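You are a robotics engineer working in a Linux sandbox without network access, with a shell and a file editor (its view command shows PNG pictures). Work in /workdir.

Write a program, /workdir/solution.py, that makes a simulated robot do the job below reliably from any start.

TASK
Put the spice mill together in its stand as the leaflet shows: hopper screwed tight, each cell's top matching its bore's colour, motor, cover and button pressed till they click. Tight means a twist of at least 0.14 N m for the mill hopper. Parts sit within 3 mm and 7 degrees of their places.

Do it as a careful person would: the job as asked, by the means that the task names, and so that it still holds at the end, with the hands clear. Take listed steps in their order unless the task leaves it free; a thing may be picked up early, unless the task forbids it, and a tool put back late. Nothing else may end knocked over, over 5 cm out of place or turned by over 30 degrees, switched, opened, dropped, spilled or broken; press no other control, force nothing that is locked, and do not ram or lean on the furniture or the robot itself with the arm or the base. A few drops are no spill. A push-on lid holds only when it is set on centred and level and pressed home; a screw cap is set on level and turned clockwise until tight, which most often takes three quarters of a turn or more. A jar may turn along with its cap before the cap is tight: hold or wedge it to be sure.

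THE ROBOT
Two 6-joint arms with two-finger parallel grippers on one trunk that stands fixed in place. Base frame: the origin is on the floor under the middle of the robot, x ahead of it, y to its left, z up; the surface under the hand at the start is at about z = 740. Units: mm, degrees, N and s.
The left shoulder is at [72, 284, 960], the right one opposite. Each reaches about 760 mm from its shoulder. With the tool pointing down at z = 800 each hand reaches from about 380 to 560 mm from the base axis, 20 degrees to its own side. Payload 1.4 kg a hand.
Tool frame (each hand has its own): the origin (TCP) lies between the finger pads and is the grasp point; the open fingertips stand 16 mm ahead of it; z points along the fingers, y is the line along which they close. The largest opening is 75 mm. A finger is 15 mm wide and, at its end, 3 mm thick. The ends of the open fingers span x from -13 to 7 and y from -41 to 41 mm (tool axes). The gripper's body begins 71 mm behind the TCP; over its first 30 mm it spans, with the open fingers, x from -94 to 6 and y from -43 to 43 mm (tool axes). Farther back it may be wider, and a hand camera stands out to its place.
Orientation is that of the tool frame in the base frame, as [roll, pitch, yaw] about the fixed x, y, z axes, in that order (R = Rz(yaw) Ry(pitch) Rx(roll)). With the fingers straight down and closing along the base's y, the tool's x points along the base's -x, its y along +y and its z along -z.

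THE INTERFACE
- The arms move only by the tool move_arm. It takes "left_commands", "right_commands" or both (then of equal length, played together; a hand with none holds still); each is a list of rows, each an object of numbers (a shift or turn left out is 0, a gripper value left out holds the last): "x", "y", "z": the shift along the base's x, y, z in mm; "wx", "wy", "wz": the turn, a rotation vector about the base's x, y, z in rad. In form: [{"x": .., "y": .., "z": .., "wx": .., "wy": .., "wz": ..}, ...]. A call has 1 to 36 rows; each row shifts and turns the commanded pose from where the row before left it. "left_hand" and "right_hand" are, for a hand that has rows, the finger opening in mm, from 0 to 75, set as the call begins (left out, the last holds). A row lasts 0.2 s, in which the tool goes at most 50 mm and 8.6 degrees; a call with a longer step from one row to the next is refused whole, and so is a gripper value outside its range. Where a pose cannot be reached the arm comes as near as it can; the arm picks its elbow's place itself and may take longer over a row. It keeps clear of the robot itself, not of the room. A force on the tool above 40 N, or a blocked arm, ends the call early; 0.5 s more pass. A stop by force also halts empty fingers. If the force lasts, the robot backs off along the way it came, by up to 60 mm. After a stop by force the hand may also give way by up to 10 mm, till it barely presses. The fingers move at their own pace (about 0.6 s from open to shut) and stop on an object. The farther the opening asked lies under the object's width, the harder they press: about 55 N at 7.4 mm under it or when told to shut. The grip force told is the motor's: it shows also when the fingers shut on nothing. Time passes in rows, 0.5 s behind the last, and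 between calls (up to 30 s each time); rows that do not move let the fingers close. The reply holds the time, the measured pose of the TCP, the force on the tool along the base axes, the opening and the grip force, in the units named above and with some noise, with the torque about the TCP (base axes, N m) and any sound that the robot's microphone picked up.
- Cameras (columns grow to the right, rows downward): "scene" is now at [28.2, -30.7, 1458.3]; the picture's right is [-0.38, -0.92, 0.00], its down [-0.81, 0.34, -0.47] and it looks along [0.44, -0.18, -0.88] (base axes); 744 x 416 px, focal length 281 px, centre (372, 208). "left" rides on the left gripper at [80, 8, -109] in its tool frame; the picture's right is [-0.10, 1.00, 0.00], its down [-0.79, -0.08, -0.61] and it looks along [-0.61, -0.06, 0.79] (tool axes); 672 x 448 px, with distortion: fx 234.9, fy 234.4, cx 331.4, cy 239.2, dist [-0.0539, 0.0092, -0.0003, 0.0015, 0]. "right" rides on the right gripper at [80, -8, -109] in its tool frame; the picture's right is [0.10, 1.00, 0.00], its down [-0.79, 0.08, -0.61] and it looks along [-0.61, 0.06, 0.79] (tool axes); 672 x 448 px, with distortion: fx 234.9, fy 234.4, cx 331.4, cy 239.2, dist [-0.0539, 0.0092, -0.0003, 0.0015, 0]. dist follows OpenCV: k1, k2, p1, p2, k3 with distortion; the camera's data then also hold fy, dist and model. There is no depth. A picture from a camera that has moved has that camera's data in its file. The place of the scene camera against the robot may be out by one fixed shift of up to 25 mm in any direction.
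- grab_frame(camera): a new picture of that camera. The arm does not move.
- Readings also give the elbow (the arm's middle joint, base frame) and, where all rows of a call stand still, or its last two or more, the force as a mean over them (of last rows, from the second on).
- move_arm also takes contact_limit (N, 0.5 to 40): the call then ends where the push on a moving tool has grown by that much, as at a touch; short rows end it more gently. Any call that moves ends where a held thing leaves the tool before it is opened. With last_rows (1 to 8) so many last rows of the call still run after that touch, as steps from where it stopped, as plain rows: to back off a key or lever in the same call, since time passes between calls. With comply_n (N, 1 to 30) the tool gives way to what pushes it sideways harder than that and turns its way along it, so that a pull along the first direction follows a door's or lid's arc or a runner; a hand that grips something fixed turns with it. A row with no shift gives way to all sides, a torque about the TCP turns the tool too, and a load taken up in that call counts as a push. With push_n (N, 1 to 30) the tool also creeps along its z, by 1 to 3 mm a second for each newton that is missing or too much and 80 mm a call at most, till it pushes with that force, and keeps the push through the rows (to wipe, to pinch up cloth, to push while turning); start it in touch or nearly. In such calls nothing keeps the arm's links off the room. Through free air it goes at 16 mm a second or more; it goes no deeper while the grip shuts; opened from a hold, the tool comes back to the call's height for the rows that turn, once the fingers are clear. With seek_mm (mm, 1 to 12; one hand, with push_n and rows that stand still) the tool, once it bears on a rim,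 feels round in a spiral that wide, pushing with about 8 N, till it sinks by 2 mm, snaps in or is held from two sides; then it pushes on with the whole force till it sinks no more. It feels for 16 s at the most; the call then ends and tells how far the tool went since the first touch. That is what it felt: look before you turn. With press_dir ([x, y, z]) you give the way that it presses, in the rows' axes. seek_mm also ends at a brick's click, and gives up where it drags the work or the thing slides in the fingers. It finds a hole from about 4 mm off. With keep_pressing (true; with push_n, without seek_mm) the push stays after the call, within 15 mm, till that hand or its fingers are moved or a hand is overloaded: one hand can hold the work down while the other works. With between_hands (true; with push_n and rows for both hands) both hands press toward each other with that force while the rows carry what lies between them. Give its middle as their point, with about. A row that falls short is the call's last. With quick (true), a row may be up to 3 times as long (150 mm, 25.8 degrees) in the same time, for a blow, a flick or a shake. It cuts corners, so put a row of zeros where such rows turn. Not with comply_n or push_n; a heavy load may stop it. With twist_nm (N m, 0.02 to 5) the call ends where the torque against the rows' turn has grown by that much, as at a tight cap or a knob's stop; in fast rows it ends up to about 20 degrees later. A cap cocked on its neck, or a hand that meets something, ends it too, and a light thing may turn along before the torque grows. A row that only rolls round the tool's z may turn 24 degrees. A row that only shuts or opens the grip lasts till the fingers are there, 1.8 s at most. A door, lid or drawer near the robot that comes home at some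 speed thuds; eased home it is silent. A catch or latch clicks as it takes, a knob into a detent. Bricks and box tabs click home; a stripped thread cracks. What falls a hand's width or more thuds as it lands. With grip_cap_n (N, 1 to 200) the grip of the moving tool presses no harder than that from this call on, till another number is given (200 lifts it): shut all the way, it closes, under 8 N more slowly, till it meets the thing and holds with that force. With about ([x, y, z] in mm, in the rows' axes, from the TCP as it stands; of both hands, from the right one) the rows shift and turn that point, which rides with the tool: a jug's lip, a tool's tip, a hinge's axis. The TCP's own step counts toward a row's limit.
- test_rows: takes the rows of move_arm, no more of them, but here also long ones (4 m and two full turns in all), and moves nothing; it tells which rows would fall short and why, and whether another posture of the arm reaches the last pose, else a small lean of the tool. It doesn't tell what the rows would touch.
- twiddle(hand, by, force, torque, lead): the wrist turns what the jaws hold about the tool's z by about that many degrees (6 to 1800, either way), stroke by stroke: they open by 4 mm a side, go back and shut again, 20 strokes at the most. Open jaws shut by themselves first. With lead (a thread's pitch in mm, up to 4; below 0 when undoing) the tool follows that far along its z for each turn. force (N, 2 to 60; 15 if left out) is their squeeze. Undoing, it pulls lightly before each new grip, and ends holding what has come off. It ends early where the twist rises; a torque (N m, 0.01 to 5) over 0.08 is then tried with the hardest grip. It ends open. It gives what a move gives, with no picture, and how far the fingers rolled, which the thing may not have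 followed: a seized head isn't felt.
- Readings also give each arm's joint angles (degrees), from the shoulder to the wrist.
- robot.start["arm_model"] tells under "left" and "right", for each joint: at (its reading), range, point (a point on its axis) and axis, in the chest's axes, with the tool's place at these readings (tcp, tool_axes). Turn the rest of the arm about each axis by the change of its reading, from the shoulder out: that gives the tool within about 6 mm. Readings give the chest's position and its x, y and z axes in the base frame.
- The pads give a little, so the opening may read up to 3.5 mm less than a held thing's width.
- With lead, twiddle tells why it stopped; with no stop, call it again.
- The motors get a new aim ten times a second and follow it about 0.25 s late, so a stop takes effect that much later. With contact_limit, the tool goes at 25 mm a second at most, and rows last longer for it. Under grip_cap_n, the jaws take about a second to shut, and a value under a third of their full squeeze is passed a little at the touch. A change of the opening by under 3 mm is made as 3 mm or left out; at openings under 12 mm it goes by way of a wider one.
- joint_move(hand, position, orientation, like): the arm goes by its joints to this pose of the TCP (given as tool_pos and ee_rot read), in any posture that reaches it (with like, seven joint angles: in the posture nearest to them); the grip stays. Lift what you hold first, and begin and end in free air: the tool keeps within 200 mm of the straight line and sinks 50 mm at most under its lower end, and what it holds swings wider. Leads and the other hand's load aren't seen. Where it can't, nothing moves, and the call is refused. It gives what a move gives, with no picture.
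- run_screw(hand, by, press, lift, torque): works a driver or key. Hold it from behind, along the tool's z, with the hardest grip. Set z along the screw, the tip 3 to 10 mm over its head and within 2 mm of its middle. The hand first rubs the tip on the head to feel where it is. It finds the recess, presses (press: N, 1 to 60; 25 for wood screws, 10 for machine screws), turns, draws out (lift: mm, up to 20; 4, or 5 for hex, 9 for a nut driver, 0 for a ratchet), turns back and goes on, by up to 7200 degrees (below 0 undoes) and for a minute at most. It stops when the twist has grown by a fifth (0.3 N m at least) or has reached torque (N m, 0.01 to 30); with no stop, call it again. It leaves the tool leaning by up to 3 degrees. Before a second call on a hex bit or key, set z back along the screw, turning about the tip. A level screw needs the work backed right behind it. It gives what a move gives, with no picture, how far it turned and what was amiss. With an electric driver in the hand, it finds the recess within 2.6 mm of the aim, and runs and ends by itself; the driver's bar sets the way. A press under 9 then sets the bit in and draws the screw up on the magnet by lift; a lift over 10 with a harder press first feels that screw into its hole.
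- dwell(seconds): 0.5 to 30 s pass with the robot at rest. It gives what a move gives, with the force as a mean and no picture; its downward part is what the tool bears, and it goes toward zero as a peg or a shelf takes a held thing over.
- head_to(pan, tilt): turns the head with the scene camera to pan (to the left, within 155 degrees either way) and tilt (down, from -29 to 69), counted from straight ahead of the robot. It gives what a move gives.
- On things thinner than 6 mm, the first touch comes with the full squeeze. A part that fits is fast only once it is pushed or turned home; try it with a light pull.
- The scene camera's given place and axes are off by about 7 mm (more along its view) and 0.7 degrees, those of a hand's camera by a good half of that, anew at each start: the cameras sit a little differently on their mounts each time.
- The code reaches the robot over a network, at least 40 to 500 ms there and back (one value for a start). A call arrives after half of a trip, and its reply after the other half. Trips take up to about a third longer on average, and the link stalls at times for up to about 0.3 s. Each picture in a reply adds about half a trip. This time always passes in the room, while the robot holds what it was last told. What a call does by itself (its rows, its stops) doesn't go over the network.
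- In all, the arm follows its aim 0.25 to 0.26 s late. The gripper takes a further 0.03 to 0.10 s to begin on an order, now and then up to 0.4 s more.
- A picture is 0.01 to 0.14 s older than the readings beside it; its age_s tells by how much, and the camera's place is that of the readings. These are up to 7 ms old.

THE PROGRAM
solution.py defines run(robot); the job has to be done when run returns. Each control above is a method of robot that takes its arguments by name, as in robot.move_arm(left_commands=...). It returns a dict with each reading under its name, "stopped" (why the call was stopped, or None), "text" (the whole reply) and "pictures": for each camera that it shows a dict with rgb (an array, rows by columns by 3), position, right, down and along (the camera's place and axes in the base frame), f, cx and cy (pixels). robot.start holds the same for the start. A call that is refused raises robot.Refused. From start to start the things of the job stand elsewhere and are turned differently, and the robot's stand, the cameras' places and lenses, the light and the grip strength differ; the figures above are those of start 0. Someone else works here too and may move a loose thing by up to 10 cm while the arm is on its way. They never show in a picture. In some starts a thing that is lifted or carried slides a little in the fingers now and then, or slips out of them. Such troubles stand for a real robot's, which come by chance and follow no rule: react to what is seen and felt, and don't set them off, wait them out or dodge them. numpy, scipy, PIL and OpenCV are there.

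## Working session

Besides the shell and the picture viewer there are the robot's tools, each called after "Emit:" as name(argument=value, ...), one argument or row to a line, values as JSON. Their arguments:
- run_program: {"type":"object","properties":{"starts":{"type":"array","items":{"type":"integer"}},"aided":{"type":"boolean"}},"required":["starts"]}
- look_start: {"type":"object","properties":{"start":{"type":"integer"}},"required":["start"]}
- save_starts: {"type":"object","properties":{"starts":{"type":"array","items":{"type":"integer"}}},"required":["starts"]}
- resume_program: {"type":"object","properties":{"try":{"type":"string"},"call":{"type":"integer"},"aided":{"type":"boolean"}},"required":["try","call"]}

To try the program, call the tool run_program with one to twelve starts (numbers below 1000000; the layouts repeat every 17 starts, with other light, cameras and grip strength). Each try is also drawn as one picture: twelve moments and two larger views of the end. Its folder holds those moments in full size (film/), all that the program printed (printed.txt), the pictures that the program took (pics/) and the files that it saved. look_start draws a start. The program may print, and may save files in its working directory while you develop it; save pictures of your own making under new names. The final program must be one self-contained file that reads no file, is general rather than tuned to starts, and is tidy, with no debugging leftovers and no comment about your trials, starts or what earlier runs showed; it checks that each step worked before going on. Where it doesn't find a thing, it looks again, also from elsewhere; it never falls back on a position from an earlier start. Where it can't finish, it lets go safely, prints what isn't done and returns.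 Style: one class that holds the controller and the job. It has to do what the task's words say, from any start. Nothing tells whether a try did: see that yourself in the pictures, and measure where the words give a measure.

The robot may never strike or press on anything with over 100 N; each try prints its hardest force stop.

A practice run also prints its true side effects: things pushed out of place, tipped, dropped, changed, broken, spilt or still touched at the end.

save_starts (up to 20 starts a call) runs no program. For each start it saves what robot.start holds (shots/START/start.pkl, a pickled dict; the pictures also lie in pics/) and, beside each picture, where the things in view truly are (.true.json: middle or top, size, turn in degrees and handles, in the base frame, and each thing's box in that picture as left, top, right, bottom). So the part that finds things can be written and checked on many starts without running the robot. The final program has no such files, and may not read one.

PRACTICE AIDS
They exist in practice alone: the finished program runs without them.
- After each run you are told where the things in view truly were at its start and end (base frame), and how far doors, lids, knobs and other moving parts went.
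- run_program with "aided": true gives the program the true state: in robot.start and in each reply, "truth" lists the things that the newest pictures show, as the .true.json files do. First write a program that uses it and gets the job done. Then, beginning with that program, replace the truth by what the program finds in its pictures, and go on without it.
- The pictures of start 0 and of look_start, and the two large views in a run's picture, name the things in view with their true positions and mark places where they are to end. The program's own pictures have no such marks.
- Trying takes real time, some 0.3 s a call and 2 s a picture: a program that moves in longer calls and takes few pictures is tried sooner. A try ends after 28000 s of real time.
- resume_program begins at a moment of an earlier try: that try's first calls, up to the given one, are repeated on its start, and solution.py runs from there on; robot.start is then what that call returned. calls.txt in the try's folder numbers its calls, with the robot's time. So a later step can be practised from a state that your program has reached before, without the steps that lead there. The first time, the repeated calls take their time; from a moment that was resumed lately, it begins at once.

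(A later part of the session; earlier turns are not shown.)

```bash
cd /workdir && sed -n 1,480p src/e_job.py
```

```text
# ---------------------------------------------------------------- the job

STEPS = ("stand", "foot", "cone", "hopper", "motor", "cell0", "cell1", "cell2", "cell3", "cover", "button")
# Heights of a part's lower end over the table: where it ends, where it is let go, and where it enters.
SEAT = {"stand": 0, "foot": 8, "cone": 20, "hopper": 44, "motor": 77, "cell0": 105, "cell1": 105, "cell2": 101,
        "cell3": 101, "cover": 88, "button": 162}
LET_GO = {"foot": 8, "cone": 20, "hopper": 49, "motor": 78, "cell": 125, "cover": 89, "button": 164}
MOUTH = {"foot": 22, "cone": 52, "hopper": 52, "motor": 85, "cell": 135, "cover": 135, "button": 170}
PLAY = {"foot": 1.3, "cone": 1.3, "hopper": 0.9, "motor": 1.0, "cell": 0.7, "cover": 0.9, "button": 0.8}
BENEATH = {"foot": ["stand"], "cone": ["foot", "stand"], "hopper": ["foot", "cone", "stand"],
           "motor": ["hopper", "foot", "cone", "stand"], "cell": ["motor"], "cover": ["motor"], "button": ["cover"]}
LONG = ("cell", "cover")                        # these go from lying on the table straight to their seats
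CLICKS = ("motor", "cover", "button")
TIGHT = 0.22                                    # N m, with a margin over the twist that is asked
TRIES = 14                                      # how often a step is begun at most
DETOUR = 8                                      # the cost of setting a part aside and taking it anew

OTHER = {"left": "right", "right": "left"}
PARK = {hand: MIRROR[hand] @ pointing((130, -540, 1020), -75) @ MIRROR[hand] for hand in HANDS}
LOOKOUTS = [shift(*SHOULDER[:2]) @ turn(z=yaw) @ pointing((reach, 0, height), 0, pitch)
            for yaw, reach, height, pitch in ((25, 340, 990, 5), (55, 340, 990, 5), (-10, 340, 990, 5),
                                              (-40, 340, 990, 5), (40, 330, 900, -15), (-15, 280, 900, -15))]
STILL = {"x": 0.0}
DRIFT = np.diag([0] * 6 + [1.5, 1.5, 1.5, 0.3, 0.3, 0.3]) ** 2     # change of an arm's error over 100 mm
# How unsure the pose of a part is, in shift and turn.
SEEN = np.array([3, 3, 0.5, 0.3, 0.3, 3])
PUT_DOWN = np.array([5, 5, 0.5, 0.3, 0.3, 5])
SURVEYED = np.array([10, 10, 0.5, 0.3, 0.3, 10])
ASKEW = np.array([6, 6, 8, 10, 10, 5])
FALLEN = np.array([10, 10, 1, 3, 3, 12])
TUMBLED = np.array([8, 8, 4, 4, 4, 5])


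def end_up(name):
    """Whether a part ends with its top up (1) or down (-1)."""
    return -1 if name in ("cell2", "cell3") else 1


def nearer(pose):
    return "left" if pose[1, 3] > 0 else "right"


def bearing(hand, point):
    return heading(point - apply(MIRROR[hand], SHOULDER))


class MillJob:
    """Builds the mill. A step that goes wrong raises RuntimeError and is tried again from what is then seen."""

    def __init__(self, robot):
        self.robot, self.state = robot, robot.start
        self.random = np.random.default_rng(0)
        self.error = {hand: np.zeros(12) for hand in HANDS}
        self.doubt = {hand: np.diag([0.5, 0.8, 0.8, 2, 1.3, 2, 4, 4, 5, 0.5, 0.5, 0.5]) ** 2 for hand in HANDS}
        self.last_look = {hand: self.read(hand) for hand in HANDS}
        self.load = dict.fromkeys(HANDS)
        self.told, self.mount = {}, {}
        for hand in HANDS:
            picture = robot.start["pictures"][hand]
            self.told[hand] = inv(self.read(hand)) @ camera_pose(picture)
            self.mount[hand] = calibrate(make_view(picture, self.told[hand]), self.gap(hand))[0]
        self.things, self.unsure, self.built, self.clicked = {}, {}, [], False
        self.lost, self.refuted, self.fallen, self.failures = dict.fromkeys(STEPS), [], set(), 0
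        self.scene_shift, self.sightings, self.fixes = np.zeros(3), {}, []
        self.scene = self.first_scene = None
        self.space, self.room = GRID[..., 2] - TABLE - 140, None

    # ------------------------------------------------------------ readings

    def listen(self, reply):
        self.clicked |= "snap" in (reply.get("heard") or "")
        return reply

    def picture(self, camera):
        return self.listen(self.robot.grab_frame(camera=camera))["pictures"][camera]

    def read(self, hand):
        return euler(self.state[hand + "_tool_pos"], self.state[hand + "_ee_rot"])

    def gap(self, hand):
        return self.state[hand + "_finger_gap"]

    def actual(self, hand, reading=None):
        """Where the tool truly is at a reading, as far as the pictures have told."""
        reading = self.read(hand) if reading is None else reading
        return moved(reading, error_map(hand, reading) @ self.error[hand])

    def reading(self, hand, tool):
        """What the arm has to read for the tool to be truly at a pose."""
        rough = moved(tool, -error_map(hand, tool) @ self.error[hand])
        return moved(tool, -error_map(hand, rough) @ self.error[hand])

    def held(self, hand):
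        return self.actual(hand) @ self.load[hand][1]

    # ------------------------------------------------------------ moving

    def play(self, hand, readings, rest=0, **options):
        """Lead the arm through these readings; tells why it was stopped, if it was."""
        steps = [offset(one, other) for one, other in zip([self.read(hand), *readings], readings)]
        rows = [dict(zip(("x", "y", "z", "wx", "wy", "wz"), np.r_[step[:3], np.radians(step[3:])].tolist()))
                for step in steps] + [STILL] * rest
        for first in range(0, len(rows), 36):
            self.state = self.listen(self.robot.move_arm(**{hand + "_commands": rows[first:first + 36]}, **options))
            stopped = self.state["stopped"]
            if self.load[hand]:
                if "left the tool" in (stopped or "") or self.gap(hand) < width(*self.load[hand]) - 4.5:
                    self.note_slip(hand)
            if stopped:
                return stopped
        return None

    def note_slip(self, hand):
        """The held part is gone: into its seat if it was over that, else to some place on the table."""
        name = self.load[hand][0]
        pose, self.load[hand] = self.held(hand), None
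        self.fallen.add(name)
        if self.over_stand(name, pose, 25):
            self.mount_part(name)
        else:
            self.lost[name] = middle(name, pose)
        raise RuntimeError(f"the {kind(name)} slipped out of the fingers")

    def straight(self, hand, start, goal, pace):
        """Readings on the straight way between two, pace mm apart at most."""
        step = offset(start, goal)
        bend = abs(joints_for(hand, goal) - joints_for(hand, start)).max()
        count = int(max(norm(step[:3]) / pace, norm(step[3:]) / 5, bend / 4)) + 1
        return [moved(start, step * share / count) for share in range(1, count + 1)]

    def line(self, hand, *tools, pace=15.0, rest=0, **options):
        """Move the tool straight to one pose after another."""
        corners = [self.read(hand)] + [self.reading(hand, tool) for tool in tools]
        readings = [pose for ends in zip(corners, corners[1:]) for pose in self.straight(hand, *ends, pace)]
        return self.play(hand, readings, rest, **options)

    def settle(self, hand, tool, within):
        """Repeat a small move till the tool has come to rest right over a pose."""
        for _ in range(5):
            if norm(offset(self.actual(hand), tool)[:2]) > within:
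                self.line(hand, tool)

    def grip(self, hand, gap):
        self.play(hand, [], 1, **{hand + "_hand": float(gap)})

    def lower(self, hand, depth, force=4.0):
        """Go straight down till a touch, by depth at most; tells how far the tool went."""
        start = self.read(hand)
        self.play(hand, self.straight(hand, start, shift(z=-depth) @ start, 1.5), 1, contact_limit=force)
        return start[2, 3] - self.read(hand)[2, 3]

    def clearance(self, hand, joints, carried, skip=()):
        """The least distance of an arm and the balls it carries from everything else, for a stack of joints."""
        centres, radii = arm_balls(hand, joints, carried)
        foreign = ndimage.map_coordinates(self.space, np.moveaxis(centres - GRID[0, 0, 0], -1, 0) / 10, order=1,
                                          mode="nearest")
        room = np.minimum(distance_to_body(centres), foreign)
        for name, pose in self.things.items():
            if name not in skip:
                room = np.minimum(room, distance_to(name, pose, centres))
        other = OTHER[hand]
        spots, sizes = arm_balls(other, joints_for(other, self.actual(other))[None],
                                 hand_balls(self.gap(other), self.load[other]))
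        box = centres.min((0, 1)) - 150, centres.max((0, 1)) + 150
        for spot, size in zip(spots[0], sizes):
            if (box[0] < spot).all() and (spot < box[1]).all():
                room = np.minimum(room, norm(centres - spot, axis=-1) - size - 10)
        return (room - radii).min(1)

    def route(self, hand, tool):
        """Joint angles, in small steps, that lead the arm through free air to a pose; None if no way is found."""
        ends = joints_for(hand, np.array([self.actual(hand), tool]))
        carried = hand_balls(self.gap(hand), self.load[hand])
        tight = self.clearance(hand, ends, carried) - 2

        def fill(corners, degrees):
            return np.vstack([np.linspace(one, other, int(abs(other - one).max() / degrees) + 2)[1:]
                              for one, other in zip(corners, corners[1:])])

        def margin(corners):
            path = fill(corners, 2.5)
            away = abs(path[:, None] - ends).max(2)
            return (self.clearance(hand, path, carried) - np.minimum((tight + 0.7 * away).min(1), 30)).min()

        routes = [ends]
        for _ in range(400):
            shares = np.sort(self.random.uniform(-0.1, 1.1, self.random.integers(1, 3)))[:, None]
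            raised = self.random.normal([0, -1, 0.4, 0.3, 0, 0], [0.4, 0.6, 0.8, 0.8, 0.5, 0.5], (len(shares), 6))
            via = ends[0] + shares * (ends[1] - ends[0]) + raised * self.random.uniform(5, 40)
            routes.append([ends[0], *np.clip(via, LOWEST + 15, HIGHEST - 15), ends[1]])
        routes.sort(key=lambda corners: norm(np.diff(corners, axis=0), axis=1).sum())
        return next((fill(corners, 0.5) for corners in routes if tight[1] >= -2 and margin(corners) >= 0), None)

    def follow(self, hand, path, rest=0, **options):
        """Move the arm along a route."""
        poses, readings, last = self.reading(hand, tool_at(hand, path)), [self.read(hand)], path[0]
        for joints, pose in zip(path[:-1], poses):
            step = offset(readings[-1], pose)
            if norm(step[:3]) > 32 or norm(step[3:]) > 6.5 or abs(joints - last).max() > 5.5:
                readings.append(pose)
                last = joints
        stopped = self.play(hand, readings[1:] + [poses[-1]], rest, **options)
        if stopped or norm(offset(self.read(hand), poses[-1])[:3]) > 40:
            raise RuntimeError(f"the {hand} arm did not get where it was sent")

    def travel(self, hand, tool, rest=0, **options):
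        """Take the arm through free air to a pose; where there is no way, raise it a little for the next attempt."""
        path = self.route(hand, tool)
        if path is None:
            if self.actual(hand)[2, 3] < PARK[hand][2, 3] - 30:
                self.line(hand, shift(z=40) @ self.actual(hand), pace=6, contact_limit=10)
            raise RuntimeError(f"no free way for the {hand} arm")
        self.follow(hand, path, rest, **options)

    def park(self, hand):
        if norm(self.read(hand)[:3, 3] - PARK[hand][:3, 3]) > 50:
            self.travel(hand, PARK[hand], **({} if self.load[hand] else {hand + "_hand": 75.0}))

    # ------------------------------------------------------------ looking over the table

    def with_part(self, name):
        """A part and all that stands on it."""
        return self.built if name in self.built else [name]

    def group(self, name):
        return [(kind(other), inv(self.things[name]) @ self.things[other] if other != name else np.eye(4))
                for other in self.with_part(name)]

    def put(self, name, pose, doubt):
        """Note where a part, with all that stands on it, has been found."""
        for other, (_, place) in zip(self.with_part(name), self.group(name)):
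            self.things[other], self.unsure[other] = pose @ place, doubt
        self.lost.pop(name, None)
        self.sightings.pop(name, None)

    def lose(self, name):
        """Note that a part is not where it was thought to be."""
        self.lost[name] = middle(name, self.things[name])
        self.sightings.pop(name, None)
        if name not in self.built:
            del self.things[name]

    def refute(self, name):
        """Note that a part is not where it seemed to be, so that this place is doubted from now on."""
        self.refuted.append((kind(name), self.things[name]))
        self.lose(name)

    def rough(self, name):
        """Whether a part's pose is known only from afar."""
        return self.unsure[name][0] >= SURVEYED[0]

    def mount_part(self, name):
        """Note that a part has been let go over its seat."""
        self.things[name] = self.seat(name, SEAT[name] if kind(name) == "cell" else LET_GO[name])
        self.unsure[name] = self.unsure["stand"]
        self.built.append(name)

    def over_stand(self, name, pose, within=45):
        return bool(self.built) and norm((middle(name, pose) - self.things["stand"][:3, 3])[:2]) < within

    def cover(self, view, name, margin):
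        """The pixels of a part and of all that stands on it."""
        return np.any([silhouette(view, other, self.things[other], margin) for other in self.with_part(name)], 0)

    def candidates(self, view, difference, name):
        """Poses in which a view may show a part, with their merits."""
        part, group = kind(name), self.group(name)
        if name not in self.lost:
            pose = self.things[name]
            return [rated(view, group, score, frame(way) @ pose)
                    for score, way in likeness(view, difference, [(part, pose)], 12)[:1]]
        last, scene = self.lost[name], self.scene_view(self.scene)
        usual = attitudes("motor" if len(group) > 4 else part)
        hits = search(view, difference, group, usual)
        if last is not None and name not in self.built:
            hits += [(merit - 0.1 * (name not in self.fallen), pose)
                     for merit, pose in search(view, difference, group, upset(part))]

        def objection(pose):
            centre = middle(part, pose)
            doubt = sum(0.02 + 0.14 * (angle(pose[:3, 2], other[:3, 2]) < 30) for what, other in self.refuted
                        if what == part and norm(centre - middle(part, other)) < 30)
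            if last is None:
                return doubt
            pixels = self.scene.novelty[silhouette(scene, part, pose, 1)]
            novelty = max(pixels.sum() / max(pixels.size, 1), -1 if name in self.fallen else 0)
            return doubt + max(norm((centre - last)[:2]) - 150, 0) / 5000 - 0.18 * novelty

        return [(merit - objection(pose), pose) for merit, pose in hits]

    def detect(self, view, difference, names, leniency=0.0):
        """Search a view for parts, the likeliest first; the view turns blind where they are found."""
        hits, known = [], {}
        for name in names:
            key = kind(name) if name in self.lost and self.lost[name] is None else name
            known[key] = known[key] if key in known else self.candidates(view, difference, name)
            hits += [(merit, name, pose) for merit, pose in known[key] if merit > MERIT[kind(name)] - leniency]
        missing = list(names)
        for _, name, pose in sorted(hits, key=lambda hit: -hit[0]):
            mask = silhouette(view, name, pose, 1)
            if name in missing and mask.any() and view.blind[mask].mean() < 0.45:
                missing.remove(name)
                self.put(name, pose, FALLEN if name in self.fallen else SURVEYED)
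                view.blind[self.cover(view, name, 1)] = 1
                if not view.lens.any():
                    self.sightings[name] = view.eye - self.scene_shift, unit(middle(name, pose) - view.eye)
        for name in missing:
            if name not in self.lost:
                self.lose(name)

    def scene_view(self, scene):
        return make_view(scene.picture, frame(self.scene_shift) @ camera_pose(scene.picture))

    def survey(self, wanted):
        """With the arms out of the way, find the parts on the table and chart what else stands there."""
        for hand in HANDS:
            self.park(hand)
        scene = SimpleNamespace(picture=self.picture("scene"), clutter=False)
        view, earlier, first = self.scene_view(scene), self.scene or scene, self.first_scene or scene
        scene.difference, scene.free = contrast(view)
        changed = changes(self.scene_view(first), view)
        scene.novelty = 1.0 * (changed & ~scene.free) - (first.clutter & ~changed)
        self.scene, self.first_scene = scene, first
        changed = changes(self.scene_view(earlier), view)
        stirred = []
        for name, pose in self.things.items():
            mask = silhouette(view, name, pose, 1)
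            if name in self.built or self.over_stand(name, pose) or changed[mask].sum() <= 0.08 * mask.sum():
                view.blind[mask] |= "stand" not in self.lost or name not in self.built
            else:
                stirred.append(name)
        self.detect(view, scene.difference, stirred, 0.08)
        self.detect(view, scene.difference, [name for name, last in self.lost.items()
                                             if last is None or name == wanted or name in stirred])
        if wanted in self.lost:
            self.detect(view, scene.difference, [wanted], 0.1)
        self.redraw()
        scene.clutter = ~scene.free

    def redraw(self):
        """Chart all that the last survey showed and that is not known to be a part of the mill."""
        view = self.scene_view(self.scene)
        for name, pose in self.things.items():
            if name not in self.lost and not (name in self.fallen and self.rough(name)):
                self.scene.free |= silhouette(view, name, pose, 3)
        self.space, self.room = chart(view, self.scene.difference, self.scene.free)

    def correct_scene(self, name):
        """Use a part that a hand has just measured to learn where the scene camera truly is."""
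        eye, ray = self.sightings.pop(name)
        self.fixes.append((np.eye(3) - np.outer(ray, ray), middle(name, self.things[name]) - eye))
        for _ in range(3):
            weights = [1 / (1 + (norm(across @ (way - self.scene_shift)) / 12) ** 2) for across, way in self.fixes]
            self.scene_shift = np.linalg.solve(
                0.01 * np.eye(3) + sum(weight * across for weight, (across, _) in zip(weights, self.fixes)),
                sum(weight * across @ way for weight, (across, way) in zip(weights, self.fixes)))
        for other, (eye, ray) in self.sightings.items():
            start, centre = eye + self.scene_shift, middle(other, self.things[other])
            way = start + ray * (centre[2] - start[2]) / ray[2] - centre
            for member in self.with_part(other):
                self.things[member] = frame(way) @ self.things[member]
        self.redraw()

    def scan(self, view, name):
        """Search a hand camera's view for a lost part."""
        view = halved(view)
        difference = contrast(view)[0]
        for other, pose in self.things.items():
            if other not in self.lost and sees(view, middle(other, pose)):
                view.blind[silhouette(view, other, pose, 1)] = 1
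        self.detect(view, difference, [name], 0.01 * min(self.failures, 8))

    def find(self, name):
        """Look for a part that is not where it was: from the head, then with the hands from several places."""
        self.survey(name)
        last = self.lost.get(name)
        stations = [(hand, shift(*self.random.uniform(-30, 30, 2)) @ MIRROR[hand] @ tool @ MIRROR[hand])
                    for tool in LOOKOUTS for hand in HANDS]
        if last is not None:
            stations.sort(key=lambda station: norm(apply(station[1], [-100, 0, 200]) - last))
        for hand, tool in stations:
            if name in self.lost:
                self.park(OTHER[hand])
                if np.isfinite(self.strain(hand, tool[None], 75)[0]):
                    self.travel(hand, tool, 4)
                    self.scan(self.view(hand), name)
        if name in self.lost:
            self.lost[name] = np.array([450.0, 0, TABLE]) if last is None else last
            raise RuntimeError(f"the {kind(name)} is nowhere to be seen")
        self.redraw()

    # ------------------------------------------------------------ measuring with a hand's camera

    def view(self, hand):
        picture = self.picture(hand)
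        reading = camera_pose(picture) @ inv(self.told[hand])
        gone = offset(self.last_look[hand], reading)
        self.doubt[hand] = self.doubt[hand] + DRIFT * min(0.15 + norm(gone[:3]) / 100 + norm(gone[3:]) / 30, 2)
        self.last_look[hand] = reading
        view = make_view(picture, self.actual(hand, reading) @ self.mount[hand])
        for which, tool, margin in ((hand, self.actual(hand, reading), 2), (OTHER[hand], self.actual(OTHER[hand]), 5)):
            for corners in (finger(self.gap(which), -1), finger(self.gap(which), 1), PALM):
                if which == hand or sees(view, apply(tool, corners)).any():
                    hide(view, apply(tool, corners), margin)
        return view

    def bodies(self, but=()):
        """All parts that could hide something in a view."""
        poses = {**self.things, **{load[0]: self.held(hand) for hand, load in self.load.items() if load}}
        return [(kind(name), pose) for name, pose in poses.items() if name not in but]

    def locate(self, hand, view, names):
        """Find parts that stand together; corrects both their place and the arm's error. Tells whether it did."""
        if names[0] in self.fallen - {"stand", *self.built}:
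            spread = np.diag(np.maximum(self.unsure[names[0]], [6, 6, 4, 2, 2, 5])) ** 2.0
            pose = other_attitude(view, kind(names[0]), self.things[names[0]], spread, self.bodies(names))
            if pose is not None:
                self.things[names[0]], self.unsure[names[0]] = pose, TUMBLED
        guess = self.things[names[0]]
        group = [(kind(name), inv(guess) @ self.things[name]) for name in names]
        pivot = np.mean([middle(name, self.things[name]) for name in names], 0)
        lever = np.eye(6)
        lever[:3, 3:] = np.radians(np.cross(pivot - self.last_look[hand][:3, 3], np.eye(3)))
        effect = -lever @ error_map(hand, self.last_look[hand])
        spread = effect @ self.doubt[hand] @ effect.T + np.diag(self.unsure[names[0]]) ** 2
        part, least, others = group[0][0], MATCH, self.bodies(names)
        if names[0] in self.built:
            pose, match, left, start = *fit(view, group, guess, spread, others), guess
        else:
            flips = lying(guess) and names[0] not in self.fallen
            pose, match, left, start = fit_loose(view, part, guess, spread, others, self.rough(names[0]), flips)
            least += 0.16 if part in ("cell", "button", "motor") else 0.1 if names[0] in self.fallen else 0.04
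        if match < least:
            return False
        local = frame(apply(inv(start), pivot))
        gain = self.doubt[hand] @ effect.T @ inv(spread)
        self.error[hand] = self.error[hand] + gain @ offset(start @ local, pose @ local)
        self.doubt[hand] = self.doubt[hand] - gain @ (spread - left) @ gain.T
        camera = self.actual(hand, self.last_look[hand]) @ self.mount[hand]
        change = camera @ inv(view.pose) @ pose @ inv(guess)
        together = self.with_part(names[0])
        for name in together:
            self.things[name] = change @ self.things[name]
            self.unsure[name] = SEEN if norm(pivot - view.eye) < 300 else SURVEYED
        view.pose, view.eye = camera, camera[:3, 3]
        if together[0] in self.sightings:
            self.correct_scene(together[0])
        return True

    def expect(self, hand, view, names):
        """Locate parts; if they are not about where they were, search the view, and else count them as lost."""
        if self.locate(hand, view, names):
            return
        name = self.with_part(names[0])[0]
        if not self.rough(names[0]):
            self.unsure[names[0]] = FALLEN if name in self.fallen else SURVEYED
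            if self.locate(hand, view, names):
                return
        self.refute(name)
        if name not in self.built:
            self.scan(view, name)
            if name not in self.lost:
                if self.locate(hand, view, names):
                    return
                self.refute(name)
        raise RuntimeError(f"the {kind(name)} is not where it seemed to be")

    def study(self, name, hand):
        """Measure a part from close by with a hand's camera; tells whether that gets there."""
        self.park(OTHER[hand])
        pose = self.things[name]
        if name == "button" and lying(pose):
            near = self.watch(hand, middle(name, pose), pose[:3, 2], slant=-20)
        else:
            near = self.watch(hand, middle(name, pose), slant=32 if name == "stand" else 15)
        if near:
            self.expect(hand, self.view(hand), self.with_part(name))
            self.redraw()
```

```bash
cd /workdir && sed -n 481,995p src/e_job.py
```

```text
        return near

    def check_load(self, hand, view):
        """Measure how the held part sits in the fingers."""
        name, place = self.load[hand]
        tool = view.pose @ inv(self.mount[hand])
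        axes = np.kron(np.eye(2), tool[:3, :3])
        fits = [fit(view, [(kind(name), np.eye(4))], tool @ place, axes @ np.diag(doubt) ** 2 @ axes.T,
                    self.bodies([name])) for doubt in ([1.5, 0.7, 1.5, 0.5, 0.5, 0.5], [5, 0.7, 5, 1, 5, 1])]
        pose, match, _ = fits[int(fits[1][1] > fits[0][1] + 0.1)]
        if match >= MATCH:
            self.load[hand] = name, inv(tool) @ pose
        return match

    def compare(self, hand, eyes):
        """Measure the held part against its seat with these hands' cameras, the holding one last; gives those that saw it."""
        name = self.load[hand][0]
        beneath = BENEATH[kind(name)]
        before = self.things[beneath[0]]
        guess, weights, sums, saw = self.held(hand), np.zeros((6, 6)), np.zeros(6), []
        for eye in eyes:
            view = self.view(eye)
            if eye == hand:
                self.expect(hand, view, beneath)
            elif not self.locate(eye, view, beneath):
                continue
            change = self.things[beneath[0]] @ inv(before)
            start = self.held(hand) if eye == hand else change @ guess
            spread = np.diag([2, 2, 2, 1, 1, 1] if eye == hand else [3, 3, 3, 2, 2, 2]) ** 2.0
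            pose, match, _ = fit(view, [(kind(name), np.eye(4))], start, spread, self.bodies([name]))
            if match >= 0.7 * MATCH:
                saw.append(eye)
                pose, ray = inv(change) @ pose, unit(lower_end(name, pose) - view.eye)
                weight = np.diag([1, 1, 1, 0.05, 0.05, 0.05]) + np.kron(np.diag([-0.99, 1]), np.outer(ray, ray))
                weights += weight
                sums += weight @ np.r_[lower_end(name, pose) - lower_end(name, guess), swing(guess[:3, 2], pose[:3, 2])]
        step = np.linalg.solve(weights + np.diag([0.03] * 3 + [0.2] * 3), sums)
        pose = self.things[beneath[0]] @ inv(before) @ moved(guess, step, lower_end(name, guess))
        self.load[hand] = name, inv(self.actual(hand)) @ pose
        return saw

    # ------------------------------------------------------------ choosing poses

    def seat(self, name, height):
        """The pose of a part on the axis of its seat, with its lower end at a height over the table."""
        under = BENEATH[kind(name)][0]
        across = BORES[int(name[-1])] if kind(name) == "cell" else (0, 0)
        pose = self.things[under] @ shift(*across, height - SEAT[under])
        return pose if end_up(name) > 0 else pose @ shift(z=HEIGHT["cell"]) @ turn(x=180)

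    def top(self):
        """The height of the stack over the table."""
        return max(SEAT[name] + HEIGHT[kind(name)] for name in self.built)

    def whim(self, count):
        """Random costs that grow with each failure, so that a step is not tried the same way again."""
        return self.random.uniform(0, 0.2 + min(self.failures, 4), count)

    def strain(self, hand, tools, gap, skip=(), lifts=(), wanted=12, leeway=0):
        """What speaks against each tool pose and the lifted ones, with open fingers; infinite if it can't be taken."""
        cost = (joints_for(hand, tools)[:, 5] / 150) ** 2
        worst = np.zeros(len(tools))
        for poses in (tools, *lifts):
            joints = joints_for(hand, self.reading(hand, poses))
            spare = np.minimum(joints - LOWEST, HIGHEST - joints).min(1)
            extra = (np.maximum(15 - spare, 0) / 8) ** 2 + (np.maximum(55 - joints[:, 2], 0) / 20) ** 2
            worst = np.maximum(worst, np.where(spare > 3, extra, np.inf))
        cost += worst
        worst = np.zeros(len(tools))
        for poses, apart, least in [(tools, gap, 0.5 - leeway)] + [(poses, 75, 0.5) for poses in lifts]:
            left = np.isfinite(cost + worst)
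            if left.any():
                room = self.clearance(hand, joints_for(hand, poses[left]), hand_balls(apart), skip)
                extra = np.where(room > least, (np.maximum(wanted - room, 0) / 8) ** 2, np.inf)
                worst[left] = np.maximum(worst[left], extra)
        return cost + worst

    def placings(self, hand, name, place, target):
        """Tool poses that put a part, held as place, on a target in any turn about the vertical, and their costs."""
        centre = frame(middle(name, target))
        tools = np.array([centre @ turn(z=yaw) @ inv(centre) @ target @ inv(place) for yaw in range(0, 360, 10)])
        pitch = np.degrees(np.arctan2(-tools[0, 2, 0], -tools[0, 2, 2]))
        if by_ends(place) or not -8 < pitch < 76:
            return tools, np.full(len(tools), np.inf)
        rise = 40 if name == "stand" else self.top() + 25 - LET_GO[kind(name)]
        cost = self.strain(hand, tools, WIDTH[kind(name)] + 6, [name], [shift(z=rise) @ tools])
        return tools, cost + ((pitch - 40) / 35) ** 2 + self.whim(len(tools))

    def choose(self, name, target, hands, tools, costs):
        """The hand and the one of these grasps by which a part is best taken to a target, or None."""
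        pose, sign = self.things[name], end_up(name)
        skip = [other for other in self.things
                if other == name or on_rest(name, pose) and on_rest(other, self.things[other])]
        gap, costs = opening(name, inv(tools[0]) @ pose), costs + self.whim(len(costs))
        options, best, least = [], None, np.inf
        for hand in hands:
            cost = costs + self.strain(hand, tools, gap, skip, [backed(tools, 70)], leeway=3 * min(self.failures, 3))
            options += [(cost[index], hand, index) for index in np.flatnonzero(np.isfinite(cost))]
        for cost, hand, index in sorted(options)[:150]:
            if cost < least:
                place, now = inv(tools[index]) @ pose, attitude(pose, sign)
                stuck = now > (kind(name) in LONG) and all(attitude(tool @ place, sign) >= now
                                                           for tool in landings(name, place))
                cost += min(self.placings(hand, name, place, target)[1].min(), DETOUR + 8 * stuck)
                if cost < least:
                    best, least = (hand, tools[index]), cost
        return best

    def plan(self, name, target, hands=HANDS):
        """The hand and grasp by which a part is best taken to a target."""
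        pose = self.things[name]
        slide = self.random.uniform(-6, 6) * min(self.failures, 3) if on_rest(name, pose) else 0
        best = self.choose(name, target, hands, *grasps(name, pose, end_up(name), slide))
        if not best and lying(pose) and name not in ("cone", "cover"):
            best = self.choose(name, target, hands, *end_grasps(name, pose))
        if not best:
            if not self.study(name, nearer(pose)):
                self.refute(name)
            raise RuntimeError(f"no way to grasp the {kind(name)}")
        return best

    def free_spots(self, skip=()):
        """Points on the table before the robot, and the room round each."""
        spots, room = GRID[14:46:2, ::2, 0].reshape(-1, 3), self.room[14:46:2, ::2].ravel()
        for name, pose in self.things.items():
            if name not in skip:
                room = np.minimum(room, distance_to(name, pose, spots + [0, 0, 10]))
        return spots, room

    def work_place(self):
        """Where both arms work best on the stand: its pose there, or None if it is well where it is."""
        spots, room = self.free_spots(["stand"])
        near, far = np.sort([norm(spots - apply(MIRROR[hand], SHOULDER), axis=1) ** 2 - (SHOULDER[2] - TABLE) ** 2
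                             for hand in HANDS], 0) ** 0.5
        cost = ((near - 360) / 30) ** 2 + (np.maximum(far - 430, 0) / 60) ** 2 + (np.maximum(130 - room, 0) / 35) ** 2
        cost += (np.maximum(330 - spots[:, 0], 0) / 25) ** 2 + 100 * (room < 68)
        if "stand" in self.things:
            if cost[norm(spots - self.things["stand"][:3, 3], axis=1).argmin()] < cost.min() + 1.5:
                return None
        return frame(spots[cost.argmin()])

    def watch(self, hand, point, along=None, slant=32):
        """Take a hand's camera to a new place close to a point, if given along a direction; tells whether it could."""
        ways = np.array([(yaw, pitch, distance) for yaw in range(0, 360, 10) for pitch in range(-10, 51, 10)
                         for distance in (70, 90, 120, 160)])
        tools = np.array([pointing(point, yaw, pitch) @ frame(distance * unit(self.mount[hand][:3, 3]))
                          for yaw, pitch, distance in ways])
        eyes = (tools @ self.mount[hand])[:, :3, 3]
        cost = self.strain(hand, tools, 75, wanted=32) + ((ways[:, 1] - slant) / 20) ** 2 + ways[:, 2] / 35
        cost += 5 * (norm(eyes - (self.actual(hand) @ self.mount[hand])[:3, 3], axis=1) < 60)
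        cost += self.whim(len(cost)) * (self.failures > 0)
        if along is not None:
            cost += 8 * np.sin(np.radians(ways[:, 0] - heading(along))) ** 2
        around = [(kind(name), pose) for name, pose in self.things.items()
                  if norm((middle(name, pose) - point)[:2]) > 30]
        cost += 10 * (cast(around, point, unit(eyes - point))[0] < norm(eyes - point, axis=1))
        for _ in range(4):
            index = cost.argmin()
            path = self.route(hand, tools[index]) if np.isfinite(cost[index]) else None
            if path is not None:
                self.follow(hand, path, 3, **{hand + "_hand": 75.0})
                return True
            cost[norm(eyes - eyes[index], axis=1) < 50] = np.inf
        return False

    # ------------------------------------------------------------ handling

    def take(self, name, target):
        """Pick a part up, if possible so that it can go on to the target; gives the hand."""
        part = kind(name)
        for _ in range((name in self.fallen and self.rough(name)) * (1 + (part == "button"))):
            first = nearer(self.things[name])
            if not any(self.study(name, hand) for hand in (first, OTHER[first])):
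                self.refute(name)
                raise RuntimeError(f"the {part} is out of reach")
        hand, tool = self.plan(name, target)
        self.park(OTHER[hand])
        self.travel(hand, backed(tool, 70), 3, **{hand + "_hand": 75.0})
        self.expect(hand, self.view(hand), [name])
        better = self.plan(name, target, [hand])[1]
        if norm(offset(tool, better)[3:]) > 15 or norm(offset(tool, better)[:3]) > 15:
            self.travel(hand, backed(better, 70))
        place = inv(better) @ self.things[name]
        self.line(hand, backed(better, 40), rest=3, **{hand + "_hand": opening(name, place)})
        self.expect(hand, self.view(hand), [name])
        tool = self.things[name] @ inv(place)
        if abs(offset(better, tool)).max() > 12:
            raise RuntimeError(f"the {part} is not quite where it seemed to be")
        self.line(hand, backed(tool, 22), rest=1)
        self.line(hand, tool, pace=3, rest=1, contact_limit=12)
        miss = offset(self.actual(hand), tool)[:3]
        if norm(miss) < 6:
            self.settle(hand, shift(z=max(-miss[2], 0)) @ tool, 1.3)
            self.grip(hand, 0)
        if norm(miss) >= 6 or not -3.5 < self.gap(hand) - width(name, place) < 1.5 + 4 * (part == "motor"):
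            self.grip(hand, opening(name, place))
            self.line(hand, backed(tool, 70))
            self.unsure[name] = SURVEYED
            raise RuntimeError(f"the fingers did not close on the {part}")
        pose, self.clicked = self.things.pop(name), False
        self.load[hand] = name, squeezed(name, inv(self.actual(hand)) @ pose)
        rise = self.top() + 10 - LET_GO[part] if self.over_stand(name, pose) else 15
        self.line(hand, shift(z=rise) @ self.actual(hand), pace=6)
        self.line(hand, backed(self.actual(hand), 45), rest=3)
        self.check_load(hand, self.view(hand))
        return hand

    def let_go(self, hand, pose):
        """Open the fingers and draw back from the part, which stays at a pose."""
        name, place = self.load[hand]
        self.things[name], self.load[hand] = pose, None
        self.unsure[name] = PUT_DOWN
        self.grip(hand, min(width(name, place) + (8 if kind(name) == "cell" else 18), 75))
        self.line(hand, backed(self.actual(hand), 20), pace=6)
        self.line(hand, backed(self.actual(hand), 50), rest=3, **{hand + "_hand": 75.0})

    def set_down(self, hand, tool):
        """Put the held part on the table, where the tool is at a pose."""
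        name = self.load[hand][0]
        self.travel(hand, shift(z=40) @ tool)
        self.line(hand, shift(z=8) @ tool, rest=1)
        for _ in range(3):
            self.lower(hand, self.actual(hand)[2, 3] - tool[2, 3] + 7)
            if self.actual(hand)[2, 3] < tool[2, 3] + 4:
                break
        self.let_go(hand, settled(name, self.held(hand)))

    def set_aside(self, hand):
        """Put the held part on a free spot, as nearly upright as can be, from which it can be taken further."""
        name, place = self.load[hand]
        part, sign = kind(name), end_up(name)
        spots, room = self.free_spots()
        roomy = np.flatnonzero(room > min(max(HEIGHT[part] / 2, RADIUS[part]) + 20, room.max() - 10))
        best, least = None, np.inf
        for tool in landings(name, place):
            chosen = self.random.choice(roomy, 1500)
            moves = np.array([frame(spots[index]) @ turn(z=self.random.uniform(0, 360)) for index in chosen])
            usable = slack(hand, moves @ tool) > 8
            chosen, moves, pose = chosen[usable], moves[usable], shift(z=TABLE) @ tool @ place
            if not usable.any():
                continue
            cost = (10 * (part == "cell"), 1 if part in LONG else 8, 30)[attitude(pose, sign)]
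            cost += (np.maximum(90 - room[chosen], 0) / 40) ** 2
            cost += norm(moves[:, :2, 3] - self.actual(hand)[:2, 3], axis=1) / 300
            cost += self.strain(hand, moves @ tool, opening(name, place), lifts=[shift(z=45) @ moves @ tool])
            if lying(pose):
                again = grasp(name, settled(name, pose), grip_height(name, pose, sign), heading(sign * pose[:3, 2]),
                              -30 if part in (*LONG, "motor") else -40)
                again = moves @ shift(z=-TABLE) @ again
                cost += np.minimum(np.min([self.strain(taker, again, OPENING[part], lifts=[backed(again, 70)])
                                           + 0.5 * (taker != hand) for taker in HANDS], 0), 20)
            if cost.min() < least:
                best, least = moves[cost.argmin()] @ tool, cost.min()
        if best is None:
            raise RuntimeError(f"no place to set the {part} down")
        self.set_down(hand, best)

    def fetch(self, name, target):
        """Get a part into a hand so that it can go to a target; gives the hand and its pose there."""
        for _ in range(4):
            if name in self.lost:
                self.find(name)
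            hand = next((hand for hand, load in self.load.items() if load), None) or self.take(name, target)
            self.park(OTHER[hand])
            tools, costs = self.placings(hand, name, self.load[hand][1], target)
            if costs.min() < DETOUR + 3:
                return hand, tools[costs.argmin()]
            self.set_aside(hand)
        raise RuntimeError(f"the {kind(name)} can't be held as it has to be")

    def aligned(self, hand, pose):
        """The tool pose nearest to the present one that brings the held part to a pose, in any spin."""
        name, held = self.load[hand][0], self.held(hand)
        end = lower_end(name, held)
        return moved(self.actual(hand), np.r_[lower_end(name, pose) - end, swing(held[:3, 2], pose[:3, 2])], end)

    def hover(self, hand, height):
        """Bring the held part over its seat, with its lower end at a height."""
        now, tool = self.actual(hand), self.aligned(hand, self.seat(self.load[hand][0], height))
        rise = tool[2, 3] - now[2, 3]
        if abs(rise) > 4:
            self.line(hand, shift(z=rise) @ now if rise > 0 else shift(z=-rise) @ tool, tool, pace=5)
        else:
            self.line(hand, tool, pace=5)
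        self.settle(hand, tool, 0.5)

    def insert(self, name):
        """Set a part on its seat; gives the hands whose cameras then look at it."""
        part = kind(name)
        hand, tool = self.fetch(name, self.seat(name, LET_GO[part]))
        self.travel(hand, shift(z=self.top() + 25 - LET_GO[part]) @ tool, 3)
        view = self.view(hand)
        self.expect(hand, view, BENEATH[part])
        self.check_load(hand, view)
        height = max(self.top(), MOUTH[part]) + 6
        self.hover(hand, height)
        eyes, saw = [hand], []
        for attempt in range(12):
            if attempt == 6 or attempt < 3 and OTHER[hand] not in saw:
                if self.watch(OTHER[hand], lower_end(name, self.seat(name, MOUTH[part])), self.actual(hand)[:3, 1]):
                    eyes = [OTHER[hand], hand]
            saw = self.compare(hand, eyes)
            mouth = self.seat(name, MOUTH[part])
            miss = lower_end(name, self.held(hand)) - lower_end(name, mouth)
            tilt = angle(self.held(hand)[:3, 2], mouth[:3, 2])
            sure = saw == eyes or attempt > 1
            if sure and miss[2] < 9 and norm(miss[:2]) < PLAY[part] + 0.07 * attempt and tilt < 2.5:
                needed = MOUTH[part] + miss[2] - LET_GO[part]
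                if self.sink(hand, needed, 0 if part == "cell" else 4) > needed - min(3, (needed - miss[2]) / 2):
                    break
            if norm(miss[:2]) < 2.5:
                height = MOUTH[part] + 4
            self.hover(hand, height)
        else:
            self.hover(hand, self.top() + 25)
            self.set_aside(hand)
            self.fallen.add(name)
            self.unsure[name] = SURVEYED
            raise RuntimeError(f"the {part} does not go into its seat")
        self.mount_part(name)
        self.let_go(hand, self.things[name])
        return eyes

    def sink(self, hand, depth, beyond):
        """Lower the held part by a depth, and on till a touch by up to beyond; tells how far it went."""
        gone = 0
        for _ in range(4):
            step = self.lower(hand, depth + beyond - gone)
            gone += step
            if gone > depth - 2 or step < 1.5:
                break
        return gone

    def standing_out(self, hand, name):
        """Look at a part on the stack: how far it stands above its place, or None if it is not seen in line."""
        view = self.view(hand)
        self.expect(hand, view, [other for other in self.built if other != name])
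        found = fit_seated(view, kind(name), self.things[name], self.bodies([name]))
        if found is None:
            return None
        if name == "motor":
            self.things[name] = self.things[name] @ turn(z=heading((inv(self.things[name]) @ found)[:3, 0]))
        return (lower_end(name, found) - lower_end(name, self.seat(name, SEAT[name])))[2]

    def inspect(self, name, eyes, allowed):
        """Look at a part on the stack with these hands, then from new places, till it is seen low enough."""
        heights, first = [], nearer(self.things["stand"])
        for index, hand in enumerate([*eyes, first, OTHER[first]]):
            if index >= len(eyes):
                self.park(OTHER[hand])
                if kind(name) == "cell":
                    self.watch(hand, middle(name, self.things[name]) + [0, 0, 20], slant=5)
                else:
                    self.watch(hand, middle(name, self.things[name]))
            proud = self.standing_out(hand, name)
            if proud is not None and proud < allowed:
                return proud
            heights += [] if proud is None else [proud]
        return min(heights, default=np.inf)

    def check_seat(self, name, eyes):
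        """Make sure that a part that was let go sits in its seat; else it counts as loose again."""
        cell = kind(name) == "cell"
        allowed = 2.5 + (0 if cell else LET_GO[name] - SEAT[name]) + 2 * (name in CLICKS)
        proud = self.inspect(name, eyes, allowed)
        if cell and allowed <= proud < np.inf:
            proud = self.inspect(name, [self.press(name, proud, 18)], allowed)
        if proud < allowed:
            return
        self.built.remove(name)
        self.fallen.add(name)
        self.unsure[name], hand = ASKEW, OTHER[nearer(self.things["stand"])]
        if cell or not self.locate(hand, self.view(hand), [name]):
            self.lose(name)
        raise RuntimeError(f"the {kind(name)} does not sit in its seat")

    # ------------------------------------------------------------ fastening

    def press(self, name, proud, force):
        """Press a part down with the fingertips, harder and harder till it clicks; gives the hand."""
        for hand in HANDS:
            if norm(self.read(hand)[:2, 3] - self.things["stand"][:2, 3]) < 250:
                self.park(hand)

        def poses(hand, above):
            spot = lower_end(name, self.seat(name, SEAT[name] + proud + BULK[kind(name)] + above))
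            return np.array([pointing(spot, bearing(hand, spot), pitch) @ shift(z=-16) for pitch in range(2, 23, 4)])

        costs = {hand: self.strain(hand, poses(hand, 0), 0, self.built, [poses(hand, 25)]) + np.arange(6) ** 2 / 3
                 for hand in HANDS}
        hand = min(HANDS, key=lambda hand: costs[hand].min())
        choice = costs[hand].argmin()
        self.travel(hand, poses(hand, 25)[choice], 3)
        self.expect(hand, self.view(hand), self.built)
        self.line(hand, poses(hand, 14)[choice], rest=2, **{hand + "_hand": 22.0 if name == "cover" else 0.0})
        self.line(hand, poses(hand, 5)[choice], rest=1)
        self.lower(hand, 11 + proud)
        for push in range(6, force + 1, 6):
            if not self.clicked:
                self.play(hand, [], 5 + 3 * min(self.failures, 3), push_n=push, press_dir=[0, 0, -1])
        self.play(hand, [], 3, push_n=1, press_dir=[0, 0, -1])
        self.line(hand, shift(z=40) @ self.actual(hand), pace=6)
        self.line(hand, self.actual(hand), rest=3, **{hand + "_hand": 75.0})
        return hand

    def snap(self, name):
        """Press a part till it clicks."""
        if not self.clicked:
            self.press(name, LET_GO[name] - SEAT[name], 30)
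        if not self.clicked:
            raise RuntimeError(f"the {name} did not click")
        self.things[name] = shift(z=SEAT[name] - LET_GO[name]) @ self.things[name]

    def over_hopper(self, hand, yaw, height=76):
        spot = self.things["foot"][:3, 3] + [0, 0, height - SEAT["foot"]]
        return pointing(spot, bearing(hand, spot) + yaw)

    def stroke(self, hand, way, push):
        """Give the hopper half a turn, clockwise (way 1) or back (-1); tells whether it came tight."""
        self.line(hand, self.over_hopper(hand, 90 * way), pace=6, rest=1)
        self.line(hand, self.over_hopper(hand, 90 * way), rest=1)
        self.grip(hand, 0)
        if abs(self.gap(hand) + 1 - WIDTH["hopper"]) > 3:
            self.grip(hand, 75)
            self.line(hand, shift(z=55) @ self.actual(hand))
            raise RuntimeError("the fingers did not close on the hopper")
        turns = [self.reading(hand, self.over_hopper(hand, way * (90 - 7.5 * row))) for row in range(25)]
        turns = [frame(self.read(hand)[:3, 3] - turns[0][:3, 3]) @ pose for pose in turns[1:]]
        tight = "torque grew" in (self.play(hand, turns, push_n=push, twist_nm=TIGHT if way > 0 else 1) or "")
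        if tight and way > 0:
            self.play(hand, [self.read(hand) @ turn(z=2 * row) for row in range(1, 6)], 3, push_n=16)
        self.play(hand, [], 4, push_n=1)
        self.grip(hand, 72)
        return tight

    def screw(self, way):
        """Screw the hopper tight (way 1) or loose (-1), pressing it down so that the foot does not turn along."""
        for hand in HANDS:
            self.park(hand)
        hand = min(HANDS, key=lambda hand: self.strain(
            hand, np.array([self.over_hopper(hand, yaw) for yaw in (-90, -45, 0, 45, 90)]), 75, self.built).max())
        self.travel(hand, self.over_hopper(hand, 0, 130), 3)
        self.expect(hand, self.view(hand), ["stand", "foot"])
        self.line(hand, self.over_hopper(hand, 90 * way, 125), self.over_hopper(hand, 90 * way, 100), rest=1)
        tight = any(self.stroke(hand, way, push) for push in ([12] * 5 + [18] * 4 if way > 0 else [18, 8, 4]))
        self.line(hand, shift(z=55) @ self.actual(hand), rest=1)
        return tight

    def tighten(self):
        """Screw the hopper home; if it jams before that, undo it for a new start."""
        if not self.screw(1):
            raise RuntimeError("the hopper does not come tight")
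        self.things["hopper"] = self.seat("hopper", SEAT["hopper"])
        if self.inspect("hopper", [], 2.5) >= 2.5:
            self.screw(-1)
            raise RuntimeError("the hopper jams before it is home")

    # ------------------------------------------------------------ the steps

    def place_stand(self):
        """Bring the stand to where both arms can work on it, and have each arm's camera measure it."""
        if "stand" in self.sightings:
            self.unsure["stand"] = SURVEYED * [2.2, 2.2, 1, 1, 1, 1]
            self.study("stand", nearer(self.things["stand"]))
        target = self.work_place()
        if target is not None:
            hand, tool = self.fetch("stand", target)
            self.set_down(hand, tool)
            self.expect(hand, self.view(hand), ["stand"])
        for hand in HANDS:
            self.study("stand", hand)
        self.built.append("stand")

    def do(self, name):
        """One step of the leaflet, from wherever an earlier attempt has left it."""
        if "stand" in self.lost:
            self.find("stand")
        elif name not in [*self.lost, *self.built] and not any(self.load.values()):
            self.survey(name)
        if name == "stand":
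            self.place_stand()
            return
        self.check_seat(name, [] if name in self.built else self.insert(name))
        if name == "hopper":
            self.tighten()
        elif name in CLICKS:
            self.snap(name)

    def withdraw(self):
        """Put down what is still held and take both arms out of the way."""
        for hand in HANDS:
            if self.load[hand]:
                self.set_aside(hand)
        for hand in HANDS:
            self.park(hand)

    def attempt(self, action, *arguments):
        """Begin an action again and again till it works; tells whether it did."""
        for failures in range(TRIES):
            self.failures = failures
            try:
                action(*arguments)
                return True
            except (RuntimeError, self.robot.Refused) as trouble:
                print(f"Trouble: {trouble}.")
        return False

    def run(self):
        for index, name in enumerate(STEPS):
            if not self.attempt(self.do, name):
                print("Not done:", ", ".join(STEPS[index:]))
                break
        else:
            print("The mill is put together.")
        self.attempt(self.withdraw)
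```

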